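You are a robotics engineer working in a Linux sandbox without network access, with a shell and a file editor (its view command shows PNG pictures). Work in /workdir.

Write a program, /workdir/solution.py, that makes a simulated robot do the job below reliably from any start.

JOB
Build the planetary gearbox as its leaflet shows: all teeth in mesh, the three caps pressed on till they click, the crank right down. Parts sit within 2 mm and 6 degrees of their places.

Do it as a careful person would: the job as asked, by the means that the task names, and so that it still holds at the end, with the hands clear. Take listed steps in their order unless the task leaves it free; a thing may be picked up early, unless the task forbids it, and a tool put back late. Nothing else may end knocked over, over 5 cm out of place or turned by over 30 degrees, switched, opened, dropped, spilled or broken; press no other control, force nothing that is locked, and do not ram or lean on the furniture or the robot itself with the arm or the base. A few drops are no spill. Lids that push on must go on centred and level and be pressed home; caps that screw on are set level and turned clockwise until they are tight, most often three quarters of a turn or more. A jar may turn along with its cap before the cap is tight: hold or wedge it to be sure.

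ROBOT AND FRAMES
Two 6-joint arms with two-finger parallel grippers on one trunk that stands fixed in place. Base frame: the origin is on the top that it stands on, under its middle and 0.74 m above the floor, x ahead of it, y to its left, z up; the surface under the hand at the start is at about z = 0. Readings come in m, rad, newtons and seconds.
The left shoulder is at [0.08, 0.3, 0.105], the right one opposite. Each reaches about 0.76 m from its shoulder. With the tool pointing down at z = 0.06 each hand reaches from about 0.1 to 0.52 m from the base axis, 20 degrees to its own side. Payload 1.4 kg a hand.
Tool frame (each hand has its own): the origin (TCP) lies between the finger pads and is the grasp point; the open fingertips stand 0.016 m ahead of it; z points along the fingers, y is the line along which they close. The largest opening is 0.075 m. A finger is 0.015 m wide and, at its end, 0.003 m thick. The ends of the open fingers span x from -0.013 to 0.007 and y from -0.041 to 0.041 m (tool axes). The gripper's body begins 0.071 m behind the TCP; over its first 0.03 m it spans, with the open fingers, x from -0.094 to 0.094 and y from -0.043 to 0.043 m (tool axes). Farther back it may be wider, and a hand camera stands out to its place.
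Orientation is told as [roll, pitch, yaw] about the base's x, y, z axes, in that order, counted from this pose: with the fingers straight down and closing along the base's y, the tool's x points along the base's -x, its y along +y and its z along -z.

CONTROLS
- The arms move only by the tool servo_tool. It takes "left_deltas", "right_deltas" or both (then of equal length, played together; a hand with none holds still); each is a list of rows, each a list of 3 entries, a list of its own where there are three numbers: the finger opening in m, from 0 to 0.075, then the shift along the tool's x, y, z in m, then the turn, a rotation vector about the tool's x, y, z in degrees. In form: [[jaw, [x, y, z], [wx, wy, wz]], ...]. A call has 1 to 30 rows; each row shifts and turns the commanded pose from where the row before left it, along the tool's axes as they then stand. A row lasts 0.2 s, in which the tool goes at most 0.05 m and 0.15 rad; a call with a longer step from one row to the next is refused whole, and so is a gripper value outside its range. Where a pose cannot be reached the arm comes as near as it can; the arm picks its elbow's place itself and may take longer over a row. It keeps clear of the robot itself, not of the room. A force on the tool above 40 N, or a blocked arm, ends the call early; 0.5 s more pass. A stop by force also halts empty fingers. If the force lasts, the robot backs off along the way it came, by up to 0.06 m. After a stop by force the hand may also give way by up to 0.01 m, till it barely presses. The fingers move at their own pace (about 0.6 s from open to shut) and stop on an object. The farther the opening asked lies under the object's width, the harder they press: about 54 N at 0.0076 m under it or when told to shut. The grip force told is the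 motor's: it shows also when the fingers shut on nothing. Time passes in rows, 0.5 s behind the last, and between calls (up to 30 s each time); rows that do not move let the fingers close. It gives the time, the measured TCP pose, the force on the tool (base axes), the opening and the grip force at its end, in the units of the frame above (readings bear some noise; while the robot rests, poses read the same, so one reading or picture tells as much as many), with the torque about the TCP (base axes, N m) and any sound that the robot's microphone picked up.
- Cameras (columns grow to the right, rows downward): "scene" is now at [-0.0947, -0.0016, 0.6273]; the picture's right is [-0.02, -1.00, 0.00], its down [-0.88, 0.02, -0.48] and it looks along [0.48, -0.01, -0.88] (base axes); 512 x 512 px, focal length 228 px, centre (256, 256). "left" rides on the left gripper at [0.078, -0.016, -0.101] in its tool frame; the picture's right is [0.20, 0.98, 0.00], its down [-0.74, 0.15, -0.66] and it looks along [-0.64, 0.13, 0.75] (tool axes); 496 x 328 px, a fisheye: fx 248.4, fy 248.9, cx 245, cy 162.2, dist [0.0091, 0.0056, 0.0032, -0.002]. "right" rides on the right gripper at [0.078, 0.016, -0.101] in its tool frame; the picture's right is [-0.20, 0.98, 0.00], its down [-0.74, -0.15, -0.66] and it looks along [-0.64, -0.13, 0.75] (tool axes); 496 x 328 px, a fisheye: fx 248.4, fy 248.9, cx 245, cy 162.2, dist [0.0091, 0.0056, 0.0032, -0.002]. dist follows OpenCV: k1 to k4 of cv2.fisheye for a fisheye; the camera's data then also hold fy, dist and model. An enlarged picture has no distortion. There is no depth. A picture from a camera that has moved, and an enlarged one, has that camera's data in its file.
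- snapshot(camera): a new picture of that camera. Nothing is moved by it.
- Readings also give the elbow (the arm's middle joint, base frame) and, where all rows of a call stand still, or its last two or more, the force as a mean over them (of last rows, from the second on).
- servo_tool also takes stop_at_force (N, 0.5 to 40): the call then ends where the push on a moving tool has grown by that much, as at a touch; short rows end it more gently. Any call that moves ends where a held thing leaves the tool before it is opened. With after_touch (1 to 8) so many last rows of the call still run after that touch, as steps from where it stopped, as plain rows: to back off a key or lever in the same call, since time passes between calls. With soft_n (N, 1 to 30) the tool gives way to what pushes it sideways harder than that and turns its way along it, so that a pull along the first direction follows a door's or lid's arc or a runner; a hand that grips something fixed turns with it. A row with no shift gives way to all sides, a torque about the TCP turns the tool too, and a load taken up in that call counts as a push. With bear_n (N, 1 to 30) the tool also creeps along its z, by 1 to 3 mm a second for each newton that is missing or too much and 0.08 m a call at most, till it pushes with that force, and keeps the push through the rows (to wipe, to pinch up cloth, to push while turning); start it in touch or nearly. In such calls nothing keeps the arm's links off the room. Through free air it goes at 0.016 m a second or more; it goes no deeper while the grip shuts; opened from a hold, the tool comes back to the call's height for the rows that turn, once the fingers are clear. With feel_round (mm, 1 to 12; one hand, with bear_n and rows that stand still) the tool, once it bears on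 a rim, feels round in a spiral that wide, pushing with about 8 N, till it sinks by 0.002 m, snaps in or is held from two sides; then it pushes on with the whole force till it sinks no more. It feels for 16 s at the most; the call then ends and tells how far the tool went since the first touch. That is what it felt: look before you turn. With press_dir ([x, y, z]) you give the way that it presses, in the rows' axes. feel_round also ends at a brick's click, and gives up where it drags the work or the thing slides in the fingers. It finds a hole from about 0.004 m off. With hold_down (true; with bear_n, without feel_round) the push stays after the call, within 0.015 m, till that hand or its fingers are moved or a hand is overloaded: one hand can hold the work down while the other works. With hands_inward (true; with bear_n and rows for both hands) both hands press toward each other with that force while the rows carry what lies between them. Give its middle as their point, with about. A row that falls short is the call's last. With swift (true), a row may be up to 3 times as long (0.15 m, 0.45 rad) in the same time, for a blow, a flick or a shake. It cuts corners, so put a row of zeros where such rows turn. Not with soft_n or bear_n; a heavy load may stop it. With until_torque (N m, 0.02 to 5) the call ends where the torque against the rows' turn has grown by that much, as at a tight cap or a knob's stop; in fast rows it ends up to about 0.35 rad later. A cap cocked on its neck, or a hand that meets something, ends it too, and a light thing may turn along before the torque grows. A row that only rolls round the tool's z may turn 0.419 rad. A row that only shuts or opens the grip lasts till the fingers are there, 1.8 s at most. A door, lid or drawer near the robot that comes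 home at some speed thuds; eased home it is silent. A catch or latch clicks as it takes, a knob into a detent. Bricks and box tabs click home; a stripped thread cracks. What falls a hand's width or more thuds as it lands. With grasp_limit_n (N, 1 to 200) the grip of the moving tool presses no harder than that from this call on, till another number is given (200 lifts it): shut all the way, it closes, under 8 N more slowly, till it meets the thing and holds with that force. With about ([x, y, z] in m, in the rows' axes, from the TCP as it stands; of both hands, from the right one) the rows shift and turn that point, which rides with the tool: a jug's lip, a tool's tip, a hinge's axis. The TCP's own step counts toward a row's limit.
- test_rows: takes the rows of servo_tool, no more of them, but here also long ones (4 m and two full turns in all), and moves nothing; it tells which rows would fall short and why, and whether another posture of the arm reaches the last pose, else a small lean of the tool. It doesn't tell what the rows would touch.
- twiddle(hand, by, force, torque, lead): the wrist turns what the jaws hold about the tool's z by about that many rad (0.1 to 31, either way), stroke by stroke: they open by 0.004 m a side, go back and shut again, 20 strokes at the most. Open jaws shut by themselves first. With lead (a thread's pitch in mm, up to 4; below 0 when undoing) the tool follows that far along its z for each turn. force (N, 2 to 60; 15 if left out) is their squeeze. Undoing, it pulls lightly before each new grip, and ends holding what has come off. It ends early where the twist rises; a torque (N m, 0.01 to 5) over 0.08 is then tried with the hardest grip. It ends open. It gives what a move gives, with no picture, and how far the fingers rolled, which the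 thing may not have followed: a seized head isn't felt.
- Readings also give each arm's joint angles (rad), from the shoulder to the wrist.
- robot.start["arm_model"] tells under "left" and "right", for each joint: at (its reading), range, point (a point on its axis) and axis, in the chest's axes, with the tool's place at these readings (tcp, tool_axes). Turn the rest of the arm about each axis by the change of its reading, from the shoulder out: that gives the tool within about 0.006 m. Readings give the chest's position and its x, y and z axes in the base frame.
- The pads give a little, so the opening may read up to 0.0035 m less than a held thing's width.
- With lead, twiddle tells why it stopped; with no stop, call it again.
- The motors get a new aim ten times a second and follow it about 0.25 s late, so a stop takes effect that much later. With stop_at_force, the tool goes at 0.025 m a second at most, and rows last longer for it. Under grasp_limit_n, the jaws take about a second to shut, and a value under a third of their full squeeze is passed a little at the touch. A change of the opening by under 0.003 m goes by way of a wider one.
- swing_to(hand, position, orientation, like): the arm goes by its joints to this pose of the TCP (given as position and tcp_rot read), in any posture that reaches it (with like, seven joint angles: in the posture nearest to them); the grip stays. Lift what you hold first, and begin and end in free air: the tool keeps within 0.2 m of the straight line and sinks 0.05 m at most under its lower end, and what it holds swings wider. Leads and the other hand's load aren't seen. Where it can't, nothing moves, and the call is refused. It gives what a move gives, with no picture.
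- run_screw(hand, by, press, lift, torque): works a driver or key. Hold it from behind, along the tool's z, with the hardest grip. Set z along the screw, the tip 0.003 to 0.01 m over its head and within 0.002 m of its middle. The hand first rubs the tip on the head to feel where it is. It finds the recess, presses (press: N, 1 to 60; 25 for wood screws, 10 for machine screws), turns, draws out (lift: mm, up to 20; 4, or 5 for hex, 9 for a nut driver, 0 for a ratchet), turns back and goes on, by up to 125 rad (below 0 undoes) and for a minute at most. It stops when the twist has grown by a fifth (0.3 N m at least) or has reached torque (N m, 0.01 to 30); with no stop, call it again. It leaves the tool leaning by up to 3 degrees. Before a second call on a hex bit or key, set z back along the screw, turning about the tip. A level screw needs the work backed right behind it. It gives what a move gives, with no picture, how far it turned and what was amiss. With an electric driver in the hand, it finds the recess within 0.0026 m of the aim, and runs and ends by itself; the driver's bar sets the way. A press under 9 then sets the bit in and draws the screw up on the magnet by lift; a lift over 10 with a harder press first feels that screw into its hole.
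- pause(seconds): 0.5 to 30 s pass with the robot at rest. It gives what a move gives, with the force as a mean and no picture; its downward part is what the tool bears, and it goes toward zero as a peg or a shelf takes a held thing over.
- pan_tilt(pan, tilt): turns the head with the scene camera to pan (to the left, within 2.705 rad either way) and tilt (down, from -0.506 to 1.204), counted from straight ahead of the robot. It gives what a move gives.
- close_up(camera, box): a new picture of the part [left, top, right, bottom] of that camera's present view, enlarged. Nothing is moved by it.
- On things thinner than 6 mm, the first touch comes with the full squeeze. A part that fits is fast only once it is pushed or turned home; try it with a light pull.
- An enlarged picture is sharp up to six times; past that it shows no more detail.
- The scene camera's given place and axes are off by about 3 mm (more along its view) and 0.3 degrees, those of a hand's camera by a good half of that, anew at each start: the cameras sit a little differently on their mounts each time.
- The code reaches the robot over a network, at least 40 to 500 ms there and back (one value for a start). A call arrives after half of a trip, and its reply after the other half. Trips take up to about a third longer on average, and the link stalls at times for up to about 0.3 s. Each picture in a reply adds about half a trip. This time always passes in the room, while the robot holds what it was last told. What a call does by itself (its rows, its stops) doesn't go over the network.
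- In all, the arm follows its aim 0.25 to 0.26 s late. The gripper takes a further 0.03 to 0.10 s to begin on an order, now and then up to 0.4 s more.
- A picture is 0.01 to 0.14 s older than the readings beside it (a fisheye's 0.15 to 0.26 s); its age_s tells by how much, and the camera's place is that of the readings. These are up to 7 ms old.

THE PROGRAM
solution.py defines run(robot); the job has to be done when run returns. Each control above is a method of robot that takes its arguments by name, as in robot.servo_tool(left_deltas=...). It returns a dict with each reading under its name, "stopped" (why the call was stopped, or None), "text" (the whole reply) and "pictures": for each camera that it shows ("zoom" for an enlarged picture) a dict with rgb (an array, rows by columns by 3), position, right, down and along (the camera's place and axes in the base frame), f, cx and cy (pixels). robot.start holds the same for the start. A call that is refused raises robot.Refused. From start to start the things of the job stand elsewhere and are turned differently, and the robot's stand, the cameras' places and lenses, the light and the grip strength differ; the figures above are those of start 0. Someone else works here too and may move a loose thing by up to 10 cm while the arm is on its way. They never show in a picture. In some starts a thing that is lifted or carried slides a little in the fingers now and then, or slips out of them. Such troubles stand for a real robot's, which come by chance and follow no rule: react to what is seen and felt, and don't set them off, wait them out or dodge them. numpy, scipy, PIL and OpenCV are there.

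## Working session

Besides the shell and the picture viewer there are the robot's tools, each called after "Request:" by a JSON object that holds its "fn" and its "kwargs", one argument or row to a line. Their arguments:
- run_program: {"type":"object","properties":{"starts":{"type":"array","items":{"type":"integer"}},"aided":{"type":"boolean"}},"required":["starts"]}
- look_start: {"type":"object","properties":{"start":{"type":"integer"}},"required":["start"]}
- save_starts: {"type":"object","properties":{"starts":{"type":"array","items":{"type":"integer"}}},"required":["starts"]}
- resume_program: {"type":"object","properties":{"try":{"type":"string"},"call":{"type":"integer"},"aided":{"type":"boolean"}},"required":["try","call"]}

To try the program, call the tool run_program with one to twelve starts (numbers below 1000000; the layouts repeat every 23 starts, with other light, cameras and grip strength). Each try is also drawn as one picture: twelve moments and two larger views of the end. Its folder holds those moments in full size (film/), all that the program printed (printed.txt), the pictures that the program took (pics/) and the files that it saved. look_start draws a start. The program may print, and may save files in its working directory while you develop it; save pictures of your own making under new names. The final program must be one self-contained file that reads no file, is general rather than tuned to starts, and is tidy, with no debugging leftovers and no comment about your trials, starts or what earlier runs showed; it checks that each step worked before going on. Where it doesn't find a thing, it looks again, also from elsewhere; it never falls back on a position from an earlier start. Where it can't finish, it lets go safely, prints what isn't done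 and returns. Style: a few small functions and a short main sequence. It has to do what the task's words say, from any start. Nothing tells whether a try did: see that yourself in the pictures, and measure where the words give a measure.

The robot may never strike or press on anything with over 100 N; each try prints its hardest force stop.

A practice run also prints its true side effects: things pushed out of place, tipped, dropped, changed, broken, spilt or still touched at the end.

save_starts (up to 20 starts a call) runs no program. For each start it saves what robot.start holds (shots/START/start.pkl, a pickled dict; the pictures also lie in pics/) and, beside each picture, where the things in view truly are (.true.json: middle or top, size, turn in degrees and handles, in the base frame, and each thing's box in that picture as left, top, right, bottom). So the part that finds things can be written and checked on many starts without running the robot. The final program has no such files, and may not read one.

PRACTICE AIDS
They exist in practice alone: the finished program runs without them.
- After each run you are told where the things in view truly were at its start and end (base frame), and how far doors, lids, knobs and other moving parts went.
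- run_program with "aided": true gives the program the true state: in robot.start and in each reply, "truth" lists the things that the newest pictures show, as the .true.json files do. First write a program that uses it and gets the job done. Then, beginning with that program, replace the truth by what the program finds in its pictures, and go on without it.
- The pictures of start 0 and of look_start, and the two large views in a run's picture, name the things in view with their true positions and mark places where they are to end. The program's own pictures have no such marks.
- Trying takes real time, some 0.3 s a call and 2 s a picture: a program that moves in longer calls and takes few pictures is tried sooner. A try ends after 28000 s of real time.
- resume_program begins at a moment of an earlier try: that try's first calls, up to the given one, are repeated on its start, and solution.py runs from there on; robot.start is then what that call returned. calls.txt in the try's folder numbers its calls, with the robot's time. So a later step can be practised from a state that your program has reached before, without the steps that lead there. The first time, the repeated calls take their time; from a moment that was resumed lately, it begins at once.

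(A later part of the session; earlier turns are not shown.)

Request:
{"fn": "run_program", "kwargs": {
  "starts": [12,13,14,15,16,17,18,19,20,21,22],
  "aided": false
}}

```text
start 12: the program ran to its end; ended at 1058 s after 684 calls; force stops 0; side effects: none; picture: runs/040_start12/film.png
truly, at the start (base frame, m): gearbox base middle [0.148, -0.147, 0.023], turned 87.0 degrees; ring gear middle [0.408, 0.049, 0.007], turned 152.0 degrees; planet gear middle [0.328, -0.079, 0.007], turned -110.0 degrees; planet gear middle [0.145, -0.02, 0.007], turned -61.0 degrees; planet gear middle [0.258, 0.059, 0.007], turned 107.0 degrees; sun gear middle [0.173, -0.523, 0.014], turned 144.0 degrees; three-armed carrier middle [0.294, -0.396, 0.022], turned -81.0 degrees; crank middle [0.41, -0.308, 0.017], turned -66.0 degrees; post cap middle [0.349, -0.14, 0.007], turned -110.0 degrees; post cap middle [0.445, -0.238, 0.007], turned -106.0 degrees; post cap middle [0.421, -0.077, 0.007], turned 71.0 degrees; thumb nut middle [0.33, 0.285, 0.015], turned -90.0 degrees; thumb nut middle [0.33, 0.225, 0.015], turned -90.0 degrees; slatted cowl middle [0.36, 0.385, 0.01], turned -90.0 degrees; printhead leaflet middle [0.559, 0.41, 0.133], turned -90.0 degrees; reject tray middle [0.22, 0.235, 0.013], turned -90.0 degrees
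truly, at the end (base frame, m): gearbox base middle [0.148, -0.147, 0.023], turned 87.0 degrees; red-sealed bearing middle [0.148, -0.147, 0.013], turned -60.0 degrees; ring gear middle [0.148, -0.147, 0.024], turned 159.0 degrees; planet gear middle [0.163, -0.177, 0.024], turned -111.0 degrees; planet gear middle [0.114, -0.145, 0.024], turned -87.0 degrees; planet gear middle [0.167, -0.119, 0.024], turned 102.0 degrees; sun gear middle [0.174, -0.52, 0.014], turned 154.0 degrees; three-armed carrier middle [0.294, -0.396, 0.022], turned -81.0 degrees; crank middle [0.41, -0.308, 0.017], turned -66.0 degrees; post cap middle [0.421, -0.077, 0.007], turned 71.0 degrees; burnt hotend middle [0.232, 0.552, 0.024], turned -90.0 degrees; new hotend middle [0.232, 0.608, 0.024], turned -90.0 degrees; hotend rest middle [0.225, 0.58, 0.012], turned -90.0 degrees; hotend clamp middle [0.34, 0.57, 0.007], turned -90.0 degrees; cooling fan middle [0.345, 0.485, 0.005], turned -90.0 degrees; black-sealed bearing middle [0.005, -0.654, 0.022], turned -90.0 degrees
Fitting the sun gear: the hand does not get down to the sun gear.
Fitting the sun gear: the hand does not get down to the sun gear.
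Fitting the sun gear: the hand does not get down to the sun gear.
Fitting the sun gear: the hand does not get down to the sun gear.
Fitting the sun gear: the hand does not get down to the sun gear.
Fitting the sun gear: the hand does not get down to the sun gear.
Fitting the sun gear: the hand does not get down to the sun gear.
Fitting the sun gear: the hand does not get down to the sun gear.
Fitting the sun gear: the hand does not get down to the sun gear.
Fitting the sun gear: the hand does not get down to the sun gear.
Fitting the sun gear: the hand does not get down to the sun gear.
Fitting the sun gear: the hand does not get down to the sun gear.
Not fitted: sun gear, carrier, cap, cap, cap, crank

start 13: the program ran to its end; ended at 919 s after 754 calls; force stops 0; side effects: none; picture: runs/040_start13/film.png
truly, at the start (base frame, m): gearbox base middle [0.297, 0.07, 0.023], turned -93.0 degrees; red-sealed bearing middle [0.273, -0.161, 0.022], turned -88.0 degrees; ring gear middle [0.405, 0.264, 0.007], turned -161.0 degrees; planet gear middle [0.166, 0.032, 0.007], turned 65.0 degrees; planet gear middle [0.273, 0.218, 0.007], turned 75.0 degrees; planet gear middle [0.157, 0.212, 0.007], turned 4.0 degrees; sun gear middle [0.17, -0.196, 0.027], turned 72.0 degrees; three-armed carrier middle [0.407, -0.189, 0.022], turned -80.0 degrees; crank middle [0.443, -0.061, 0.017], turned -45.0 degrees; post cap middle [0.405, 0.107, 0.007], turned 39.0 degrees; post cap middle [0.413, 0.05, 0.007], turned -70.0 degrees; post cap middle [0.455, 0.014, 0.007], turned 100.0 degrees; gearbox parts board middle [0.352, -0.192, 0.012], turned -88.0 degrees; thumb nut middle [0.33, 0.425, 0.015], turned -90.0 degrees; thumb nut middle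 [0.33, 0.485, 0.015], turned -90.0 degrees; reject tray middle [0.22, 0.435, 0.013], turned -90.0 degrees
truly, at the end (base frame, m): gearbox base middle [0.297, 0.07, 0.023], turned -93.0 degrees; red-sealed bearing middle [0.297, 0.07, 0.013], turned -18.0 degrees; ring gear middle [0.297, 0.07, 0.024], turned 168.0 degrees; planet gear middle [0.331, 0.068, 0.024], turned 69.0 degrees; planet gear middle [0.282, 0.101, 0.024], turned 67.0 degrees; planet gear middle [0.278, 0.042, 0.024], turned -51.0 degrees; sun gear middle [0.297, 0.07, 0.037], turned 178.0 degrees; three-armed carrier middle [0.31, 0.07, 0.034], turned -93.0 degrees; crank middle [0.319, 0.069, 0.067], turned -2.0 degrees; post cap middle [0.331, 0.068, 0.043], turned 117.0 degrees; post cap middle [0.282, 0.1, 0.043], turned -62.0 degrees; post cap middle [0.279, 0.042, 0.043], turned 73.0 degrees; thumb nut middle [0.33, 0.485, 0.015], turned -90.0 degrees; slatted cowl middle [0.36, 0.585, 0.01], turned -90.0 degrees; reject tray middle [0.22, 0.435, 0.013], turned -90.0 degrees; thumb nut middle [0.33, 0.425, 0.015], turned -90.0 degrees
Fitting the cap: the cap is gone.
Fitting the cap: no way to take the cap.
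The gearbox is built.

start 14: the program ran to its end; ended at 827 s after 711 calls; force stops 0; side effects: none; picture: runs/040_start14/film.png
truly, at the start (base frame, m): gearbox base middle [0.207, -0.11, 0.023], turned 84.0 degrees; red-sealed bearing middle [0.184, -0.263, 0.022], turned -90.0 degrees; ring gear middle [0.388, 0.168, 0.007], turned -84.0 degrees; planet gear middle [0.156, 0.042, 0.007], turned -148.0 degrees; planet gear middle [0.079, 0.046, 0.007], turned -170.0 degrees; planet gear middle [0.15, 0.218, 0.007], turned -10.0 degrees; sun gear middle [0.212, -0.379, 0.027], turned -40.0 degrees; three-armed carrier middle [0.317, -0.294, 0.022], turned -82.0 degrees; crank middle [0.336, -0.162, 0.017], turned -46.0 degrees; post cap middle [0.457, 0.016, 0.007], turned 65.0 degrees; post cap middle [0.407, 0.068, 0.007], turned -93.0 degrees; post cap middle [0.404, -0.08, 0.007], turned -80.0 degrees; thumb nut middle [0.33, 0.325, 0.015], turned -90.0 degrees; thumb nut middle [0.33, 0.385, 0.015], turned -90.0 degrees; gearbox parts board middle [0.262, -0.297, 0.012], turned -90.0 degrees; reject tray middle [0.22, 0.335, 0.013], turned -90.0 degrees
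truly, at the end (base frame, m): gearbox base middle [0.206, -0.111, 0.023], turned 84.0 degrees; ring gear middle [0.206, -0.111, 0.024], turned -134.0 degrees; planet gear middle [0.172, -0.108, 0.024], turned -138.0 degrees; planet gear middle [0.22, -0.142, 0.024], turned -136.0 degrees; planet gear middle [0.226, -0.083, 0.024], turned -17.0 degrees; sun gear middle [0.206, -0.111, 0.037], turned 53.0 degrees; three-armed carrier middle [0.214, -0.1, 0.034], turned -36.0 degrees; crank middle [0.22, -0.092, 0.067], turned 54.0 degrees; post cap middle [0.226, -0.083, 0.043], turned -11.0 degrees; post cap middle [0.22, -0.142, 0.043], turned -158.0 degrees; post cap middle [0.173, -0.107, 0.043], turned -40.0 degrees; cooling fan middle [0.345, 0.585, 0.005], turned -90.0 degrees; slatted cowl middle [0.36, 0.485, 0.01], turned -90.0 degrees; hotend rest middle [0.225, 0.68, 0.012], turned -90.0 degrees; hotend clamp middle [0.34, 0.67, 0.007], turned -90.0 degrees; black-sealed bearing middle [0.005, -0.553, 0.022], turned -90.0 degrees
The gearbox is built.

start 15: the program ran to its end; ended at 983 s after 760 calls; force stops 0; side effects: none; picture: runs/040_start15/film.png
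truly, at the start (base frame, m): gearbox base middle [0.236, -0.211, 0.023], turned -91.0 degrees; red-sealed bearing middle [0.197, -0.383, 0.022], turned -116.0 degrees; ring gear middle [0.373, 0.042, 0.007], turned -4.0 degrees; planet gear middle [0.097, -0.147, 0.007], turned 5.0 degrees; planet gear middle [0.137, -0.053, 0.007], turned 81.0 degrees; planet gear middle [0.202, 0.07, 0.007], turned 40.0 degrees; sun gear middle [0.191, -0.473, 0.037], turned -156.0 degrees; three-armed carrier middle [0.302, -0.47, 0.022], turned -108.0 degrees; crank middle [0.405, -0.217, 0.017], turned -73.0 degrees; post cap middle [0.453, -0.071, 0.007], turned -66.0 degrees; post cap middle [0.241, -0.076, 0.007], turned 5.0 degrees; post cap middle [0.35, -0.259, 0.007], turned 3.0 degrees; printhead leaflet middle [0.509, 0.36, 0.133], turned -90.0 degrees; slatted cowl middle [0.31, 0.335, 0.01], turned -90.0 degrees; gearbox leaflet middle [0.544, -0.329, 0.133], turned -91.0 degrees; thumb nut middle [0.28, 0.235, 0.015], turned -90.0 degrees
truly, at the end (base frame, m): gearbox base middle [0.236, -0.211, 0.023], turned -91.0 degrees; ring gear middle [0.236, -0.211, 0.024], turned 15.0 degrees; planet gear middle [0.27, -0.212, 0.024], turned -27.0 degrees; planet gear middle [0.22, -0.181, 0.024], turned 46.0 degrees; planet gear middle [0.218, -0.24, 0.024], turned -25.0 degrees; sun gear middle [0.235, -0.211, 0.037], turned -121.0 degrees; three-armed carrier middle [0.249, -0.211, 0.034], turned -91.0 degrees; crank middle [0.224, -0.191, 0.067], turned 120.0 degrees; post cap middle [0.219, -0.24, 0.043], turned -123.0 degrees; post cap middle [0.27, -0.212, 0.043], turned 5.0 degrees; hotend clamp middle [0.29, 0.52, 0.007], turned -90.0 degrees; burnt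 hotend middle [0.182, 0.502, 0.024], turned -90.0 degrees; hotend rest middle [0.175, 0.53, 0.012], turned -90.0 degrees; cooling fan middle [0.295, 0.435, 0.005], turned -90.0 degrees; black-sealed bearing middle [-0.045, -0.703, 0.022], turned -90.0 degrees; black-sealed bearing middle [0.01, -0.703, 0.022], turned -90.0 degrees
Fitting the crank: the right arm stopped: stopped in row 8 (right hand): the held thing left the tool; the commanded pose is now the measured one.
Fitting the crank: no way to take the crank.
The gearbox is built.

start 16: the program ran to its end; ended at 1062 s after 854 calls; force stops 0; side effects: none; picture: runs/040_start16/film.png
truly, at the start (base frame, m): gearbox base middle [0.104, -0.139, 0.023], turned -82.0 degrees; ring gear middle [0.386, 0.095, 0.007], turned 4.0 degrees; planet gear middle [0.267, -0.054, 0.007], turned 48.0 degrees; planet gear middle [0.252, 0.034, 0.007], turned -146.0 degrees; planet gear middle [0.176, 0.001, 0.007], turned -62.0 degrees; sun gear middle [0.137, -0.446, 0.027], turned 157.0 degrees; three-armed carrier middle [0.309, -0.373, 0.022], turned -67.0 degrees; crank middle [0.366, -0.241, 0.017], turned -47.0 degrees; post cap middle [0.395, -0.063, 0.007], turned -168.0 degrees; post cap middle [0.294, -0.124, 0.007], turned 142.0 degrees; post cap middle [0.334, -0.182, 0.007], turned -90.0 degrees; thumb nut middle [0.33, 0.285, 0.015], turned -90.0 degrees; thumb nut middle [0.33, 0.225, 0.015], turned -90.0 degrees; slatted cowl middle [0.36, 0.385, 0.01], turned -90.0 degrees; printhead leaflet middle [0.559, 0.41, 0.133], turned -90.0 degrees; gearbox parts board middle [0.257, -0.389, 0.012], turned -75.0 degrees
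truly, at the end (base frame, m): gearbox base middle [0.106, -0.136, 0.023], turned -81.0 degrees; ring gear middle [0.105, -0.136, 0.024], turned -66.0 degrees; planet gear middle [0.085, -0.11, 0.024], turned 15.0 degrees; planet gear middle [0.094, -0.168, 0.024], turned -59.0 degrees; planet gear middle [0.139, -0.131, 0.024], turned -33.0 degrees; sun gear middle [0.106, -0.136, 0.037], turned -116.0 degrees; three-armed carrier middle [0.098, -0.126, 0.034], turned 39.0 degrees; crank middle [0.092, -0.117, 0.067], turned 128.0 degrees; post cap middle [0.094, -0.167, 0.043], turned 161.0 degrees; post cap middle [0.139, -0.131, 0.043], turned 136.0 degrees; burnt hotend middle [0.232, 0.552, 0.024], turned -90.0 degrees; new hotend middle [0.232, 0.608, 0.024], turned -90.0 degrees; hotend rest middle [0.225, 0.58, 0.012], turned -90.0 degrees; hotend clamp middle [0.34, 0.57, 0.007], turned -90.0 degrees; cooling fan middle [0.345, 0.485, 0.005], turned -90.0 degrees; black-sealed bearing middle [0.005, -0.653, 0.022], turned -90.0 degrees
The gearbox is built.

start 17: the program ran to its end; ended at 1177 s after 979 calls; force stops 0; side effects: none; picture: runs/040_start17/film.png
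truly, at the start (base frame, m): gearbox base middle [0.183, 0.032, 0.023], turned -179.0 degrees; red-sealed bearing middle [0.276, -0.144, 0.022], turned -95.0 degrees; ring gear middle [0.361, 0.269, 0.007], turned 77.0 degrees; planet gear middle [0.222, 0.153, 0.007], turned 157.0 degrees; planet gear middle [0.083, 0.172, 0.007], turned -107.0 degrees; planet gear middle [0.224, 0.266, 0.007], turned 47.0 degrees; sun gear middle [0.126, -0.142, 0.027], turned 61.0 degrees; three-armed carrier middle [0.405, -0.188, 0.022], turned -87.0 degrees; crank middle [0.379, 0.053, 0.017], turned 73.0 degrees; post cap middle [0.479, 0.157, 0.007], turned -162.0 degrees; post cap middle [0.43, 0.142, 0.007], turned -126.0 degrees; post cap middle [0.459, 0.104, 0.007], turned -165.0 degrees; gearbox parts board middle [0.351, -0.185, 0.012], turned -95.0 degrees; thumb nut middle [0.33, 0.425, 0.015], turned -90.0 degrees; thumb nut middle [0.33, 0.485, 0.015], turned -90.0 degrees; reject tray middle [0.22, 0.435, 0.013], turned -90.0 degrees
truly, at the end (base frame, m): gearbox base middle [0.185, 0.03, 0.023], turned 180.0 degrees; ring gear middle [0.185, 0.03, 0.024], turned 32.0 degrees; planet gear middle [0.185, -0.004, 0.024], turned 107.0 degrees; planet gear middle [0.214, 0.047, 0.024], turned -110.0 degrees; planet gear middle [0.156, 0.047, 0.024], turned -60.0 degrees; sun gear middle [0.184, 0.031, 0.037], turned 85.0 degrees; three-armed carrier middle [0.196, 0.037, 0.034], turned -60.0 degrees; crank middle [0.164, 0.043, 0.067], turned 149.0 degrees; post cap middle [0.156, 0.047, 0.043], turned -178.0 degrees; post cap middle [0.185, -0.004, 0.043], turned -146.0 degrees; post cap middle [0.214, 0.047, 0.043], turned -150.0 degrees; thumb nut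 middle [0.33, 0.485, 0.015], turned -90.0 degrees; slatted cowl middle [0.36, 0.585, 0.01], turned -90.0 degrees; reject tray middle [0.22, 0.435, 0.013], turned -90.0 degrees; thumb nut middle [0.33, 0.425, 0.015], turned -90.0 degrees; cooling fan middle [0.345, 0.685, 0.005], turned -90.0 degrees
The gearbox is built.

start 18: the program ran to its end; ended at 852 s after 695 calls; force stops 0; side effects: none; picture: runs/040_start18/film.png
truly, at the start (base frame, m): gearbox base middle [0.224, -0.223, 0.023], turned 62.0 degrees; red-sealed bearing middle [0.247, -0.428, 0.022], turned -83.0 degrees; ring gear middle [0.35, 0.037, 0.007], turned -93.0 degrees; planet gear middle [0.231, -0.025, 0.007], turned -57.0 degrees; planet gear middle [0.137, -0.028, 0.007], turned 81.0 degrees; planet gear middle [0.183, 0.064, 0.007], turned -4.0 degrees; sun gear middle [0.132, -0.441, 0.027], turned -75.0 degrees; three-armed carrier middle [0.383, -0.444, 0.022], turned -75.0 degrees; crank middle [0.405, -0.324, 0.017], turned -178.0 degrees; post cap middle [0.388, -0.186, 0.007], turned -130.0 degrees; post cap middle [0.357, -0.124, 0.007], turned -145.0 degrees; post cap middle [0.404, -0.137, 0.007], turned -159.0 degrees; slatted cowl middle [0.36, 0.335, 0.01], turned -90.0 degrees; thumb nut middle [0.33, 0.235, 0.015], turned -90.0 degrees; thumb nut middle [0.33, 0.175, 0.015], turned -90.0 degrees; printhead leaflet middle [0.559, 0.36, 0.133], turned -90.0 degrees
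truly, at the end (base frame, m): gearbox base middle [0.224, -0.224, 0.023], turned 61.0 degrees; ring gear middle [0.225, -0.223, 0.024], turned -141.0 degrees; planet gear middle [0.195, -0.207, 0.024], turned -92.0 degrees; planet gear middle [0.225, -0.257, 0.024], turned -18.0 degrees; planet gear middle [0.253, -0.206, 0.024], turned -41.0 degrees; sun gear middle [0.225, -0.224, 0.037], turned -28.0 degrees; three-armed carrier middle [0.235, -0.217, 0.034], turned -59.0 degrees; crank middle [0.205, -0.213, 0.067], turned 152.0 degrees; post cap middle [0.225, -0.257, 0.043], turned -162.0 degrees; post cap middle [0.253, -0.206, 0.043], turned 148.0 degrees; new hotend middle [0.232, 0.558, 0.024], turned -90.0 degrees; burnt hotend middle [0.232, 0.502, 0.024], turned -90.0 degrees; hotend rest middle [0.225, 0.53, 0.012], turned -90.0 degrees; hotend clamp middle [0.34, 0.52, 0.007], turned -90.0 degrees; cooling fan middle [0.345, 0.435, 0.005], turned -90.0 degrees; black-sealed bearing middle [0.005, -0.703, 0.022], turned -90.0 degrees
The gearbox is built.

start 19: the program ran to its end; ended at 858 s after 743 calls; force stops 0; side effects: roller leaflet was pushed out of place; picture: runs/040_start19/film.png
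truly, at the start (base frame, m): gearbox base middle [0.278, 0.076, 0.023], turned -136.0 degrees; red-sealed bearing middle [0.127, -0.009, 0.022], turned -133.0 degrees; ring gear middle [0.495, 0.189, 0.007], turned -7.0 degrees; planet gear middle [0.143, 0.23, 0.007], turned 9.0 degrees; planet gear middle [0.372, 0.275, 0.007], turned -91.0 degrees; planet gear middle [0.318, 0.389, 0.007], turned -58.0 degrees; sun gear middle [0.081, 0.119, 0.027], turned -30.0 degrees; three-armed carrier middle [0.202, -0.124, 0.022], turned -125.0 degrees; crank middle [0.335, -0.043, 0.017], turned -105.0 degrees; post cap middle [0.379, 0.133, 0.007], turned 66.0 degrees; post cap middle [0.463, 0.042, 0.007], turned -100.0 degrees; post cap middle [0.217, -0.008, 0.007], turned -122.0 degrees; reject tray middle [0.534, 0.435, 0.013], turned -135.0 degrees; thumb nut middle [0.605, 0.35, 0.015], turned -135.0 degrees; gearbox parts board middle [0.161, -0.088, 0.012], turned -133.0 degrees; thumb nut middle [0.647, 0.392, 0.015], turned -135.0 degrees
truly, at the end (base frame, m): gearbox base middle [0.278, 0.076, 0.023], turned -136.0 degrees; red-sealed bearing middle [0.278, 0.077, 0.013], turned -107.0 degrees; ring gear middle [0.279, 0.075, 0.024], turned -64.0 degrees; planet gear middle [0.302, 0.052, 0.024], turned 26.0 degrees; planet gear middle [0.288, 0.109, 0.024], turned -120.0 degrees; planet gear middle [0.245, 0.068, 0.024], turned -117.0 degrees; sun gear middle [0.278, 0.076, 0.037], turned -47.0 degrees; three-armed carrier middle [0.282, 0.089, 0.034], turned -16.0 degrees; crank middle [0.294, 0.059, 0.067], turned -46.0 degrees; post cap middle [0.288, 0.109, 0.043], turned 67.0 degrees; post cap middle [0.246, 0.068, 0.043], turned -113.0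 degrees; reel stand leaflet middle [-0.23, -0.482, 0.133], turned -137.0 degrees; reject tray middle [0.534, 0.435, 0.013], turned -135.0 degrees; reel roller middle [-0.176, -0.206, 0.03], turned -135.0 degrees; reel roller middle [-0.126, -0.157, 0.03], turned -135.0 degrees; thumb nut middle [0.605, 0.35, 0.015], turned -135.0 degrees
The gearbox is built.

start 20: the program ran to its end; ended at 804 s after 750 calls; force stops 0; side effects: none; picture: runs/040_start20/film.png
truly, at the start (base frame, m): gearbox base middle [0.23, -0.2, 0.023], turned 6.0 degrees; red-sealed bearing middle [0.223, -0.33, 0.022], turned -91.0 degrees; ring gear middle [0.312, 0.074, 0.007], turned -78.0 degrees; planet gear middle [0.161, -0.074, 0.007], turned -138.0 degrees; planet gear middle [0.256, -0.073, 0.007], turned -111.0 degrees; planet gear middle [0.085, -0.033, 0.007], turned -74.0 degrees; sun gear middle [0.277, -0.475, 0.027], turned 102.0 degrees; three-armed carrier middle [0.356, -0.364, 0.022], turned -83.0 degrees; crank middle [0.452, -0.376, 0.017], turned -107.0 degrees; post cap middle [0.378, -0.072, 0.007], turned -75.0 degrees; post cap middle [0.354, -0.216, 0.007], turned 45.0 degrees; post cap middle [0.378, -0.258, 0.007], turned -72.0 degrees; thumb nut middle [0.33, 0.285, 0.015], turned -90.0 degrees; thumb nut middle [0.33, 0.225, 0.015], turned -90.0 degrees; slatted cowl middle [0.36, 0.385, 0.01], turned -90.0 degrees; gearbox parts board middle [0.301, -0.365, 0.012], turned -91.0 degrees
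truly, at the end (base frame, m): gearbox base middle [0.229, -0.2, 0.023], turned 6.0 degrees; ring gear middle [0.23, -0.2, 0.024], turned -85.0 degrees; planet gear middle [0.226, -0.166, 0.024], turned -169.0 degrees; planet gear middle [0.26, -0.214, 0.024], turned -146.0 degrees; planet gear middle [0.202, -0.22, 0.024], turned -1.0 degrees; sun gear middle [0.229, -0.2, 0.037], turned 157.0 degrees; three-armed carrier middle [0.228, -0.187, 0.034], turned 6.0 degrees; crank middle [0.25, -0.208, 0.067], turned -23.0 degrees; post cap middle [0.226, -0.166, 0.043], turned 69.0 degrees; post cap middle [0.202, -0.22, 0.043], turned 38.0 degrees; burnt hotend middle [0.232, 0.552, 0.024], turned -90.0 degrees; hotend rest middle [0.225, 0.58, 0.012], turned -90.0 degrees; hotend clamp middle [0.34, 0.57, 0.007], turned -90.0 degrees; cooling fan middle [0.345, 0.485, 0.005], turned -90.0 degrees; black-sealed bearing middle [0.005, -0.653, 0.022], turned -90.0 degrees; slatted cowl middle [0.36, 0.385, 0.01], turned -90.0 degrees
Fitting the planet gear: the planet gear is not where it was.
The gearbox is built.

start 21: the program ran to its end; ended at 723 s after 677 calls; force stops 0; side effects: none; picture: runs/040_start21/film.png
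truly, at the start (base frame, m): gearbox base middle [0.248, -0.177, 0.023], turned -84.0 degrees; red-sealed bearing middle [0.277, -0.361, 0.022], turned -89.0 degrees; ring gear middle [0.395, 0.079, 0.007], turned 142.0 degrees; planet gear middle [0.258, -0.048, 0.007], turned 57.0 degrees; planet gear middle [0.18, -0.023, 0.007], turned -104.0 degrees; planet gear middle [0.178, 0.058, 0.007], turned 84.0 degrees; sun gear middle [0.319, -0.445, 0.037], turned 97.0 degrees; three-armed carrier middle [0.41, -0.391, 0.022], turned -81.0 degrees; crank middle [0.379, -0.273, 0.017], turned -59.0 degrees; post cap middle [0.362, -0.06, 0.007], turned -140.0 degrees; post cap middle [0.431, -0.116, 0.007], turned 161.0 degrees; post cap middle [0.372, -0.135, 0.007], turned -54.0 degrees; thumb nut middle [0.33, 0.285, 0.015], turned -90.0 degrees; thumb nut middle [0.33, 0.225, 0.015], turned -90.0 degrees; slatted cowl middle [0.36, 0.385, 0.01], turned -90.0 degrees; gearbox parts board middle [0.355, -0.394, 0.012], turned -89.0 degrees
truly, at the end (base frame, m): gearbox base middle [0.249, -0.178, 0.023], turned -84.0 degrees; ring gear middle [0.249, -0.177, 0.024], turned 99.0 degrees; planet gear middle [0.282, -0.174, 0.024], turned 4.0 degrees; planet gear middle [0.229, -0.15, 0.024], turned -142.0 degrees; planet gear middle [0.234, -0.208, 0.024], turned 26.0 degrees; sun gear middle [0.249, -0.178, 0.037], turned 128.0 degrees; three-armed carrier middle [0.262, -0.177, 0.034], turned -84.0 degrees; crank middle [0.272, -0.176, 0.067], turned 6.0 degrees; post cap middle [0.229, -0.15, 0.043], turned -133.0 degrees; post cap middle [0.235, -0.208, 0.043], turned 78.0 degrees; burnt hotend middle [0.232, 0.552, 0.024], turned -90.0 degrees; hotend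 rest middle [0.225, 0.58, 0.012], turned -90.0 degrees; hotend clamp middle [0.34, 0.57, 0.007], turned -90.0 degrees; cooling fan middle [0.345, 0.485, 0.005], turned -90.0 degrees; black-sealed bearing middle [0.005, -0.653, 0.022], turned -90.0 degrees; slatted cowl middle [0.36, 0.385, 0.01], turned -90.0 degrees
The gearbox is built.

start 22: the program ran to its end; ended at 897 s after 680 calls; force stops 0; side effects: none; picture: runs/040_start22/film.png
truly, at the start (base frame, m): gearbox base middle [0.31, -0.235, 0.023], turned -95.0 degrees; red-sealed bearing middle [0.287, -0.395, 0.022], turned -103.0 degrees; ring gear middle [0.375, -0.001, 0.007], turned -98.0 degrees; planet gear middle [0.167, -0.156, 0.007], turned 158.0 degrees; planet gear middle [0.084, -0.142, 0.007], turned 24.0 degrees; planet gear middle [0.215, 0.024, 0.007], turned -104.0 degrees; sun gear middle [0.171, -0.465, 0.027], turned 77.0 degrees; three-armed carrier middle [0.41, -0.455, 0.022], turned -95.0 degrees; crank middle [0.44, -0.28, 0.017], turned 2.0 degrees; post cap middle [0.466, -0.134, 0.007], turned -73.0 degrees; post cap middle [0.422, -0.113, 0.007], turned -14.0 degrees; post cap middle [0.478, -0.325, 0.007], turned 75.0 degrees; slatted cowl middle [0.36, 0.335, 0.01], turned -90.0 degrees; thumb nut middle [0.33, 0.235, 0.015], turned -90.0 degrees; thumb nut middle [0.33, 0.175, 0.015], turned -90.0 degrees; printhead leaflet middle [0.559, 0.36, 0.133], turned -90.0 degrees
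truly, at the end (base frame, m): gearbox base middle [0.31, -0.235, 0.023], turned -96.0 degrees; ring gear middle [0.31, -0.235, 0.024], turned -152.0 degrees; planet gear middle [0.343, -0.239, 0.024], turned 161.0 degrees; planet gear middle [0.296, -0.205, 0.024], turned -31.0 degrees; planet gear middle [0.29, -0.263, 0.024], turned -152.0 degrees; sun gear middle [0.31, -0.236, 0.037], turned 175.0 degrees; three-armed carrier middle [0.323, -0.237, 0.034], turned -96.0 degrees; crank middle [0.333, -0.238, 0.067], turned -6.0 degrees; post cap middle [0.296, -0.205, 0.043], turned -146.0 degrees; post cap middle [0.29, -0.263, 0.043], turned -179.0 degrees; new hotend middle [0.232, 0.558, 0.024], turned -90.0 degrees; burnt hotend middle [0.232, 0.502, 0.024], turned -90.0 degrees; hotend rest middle [0.225, 0.53, 0.012], turned -90.0 degrees; hotend clamp middle [0.34, 0.52, 0.007], turned -90.0 degrees; cooling fan middle [0.345, 0.435, 0.005], turned -90.0 degrees; black-sealed bearing middle [0.005, -0.703, 0.022], turned -90.0 degrees
The gearbox is built.
```

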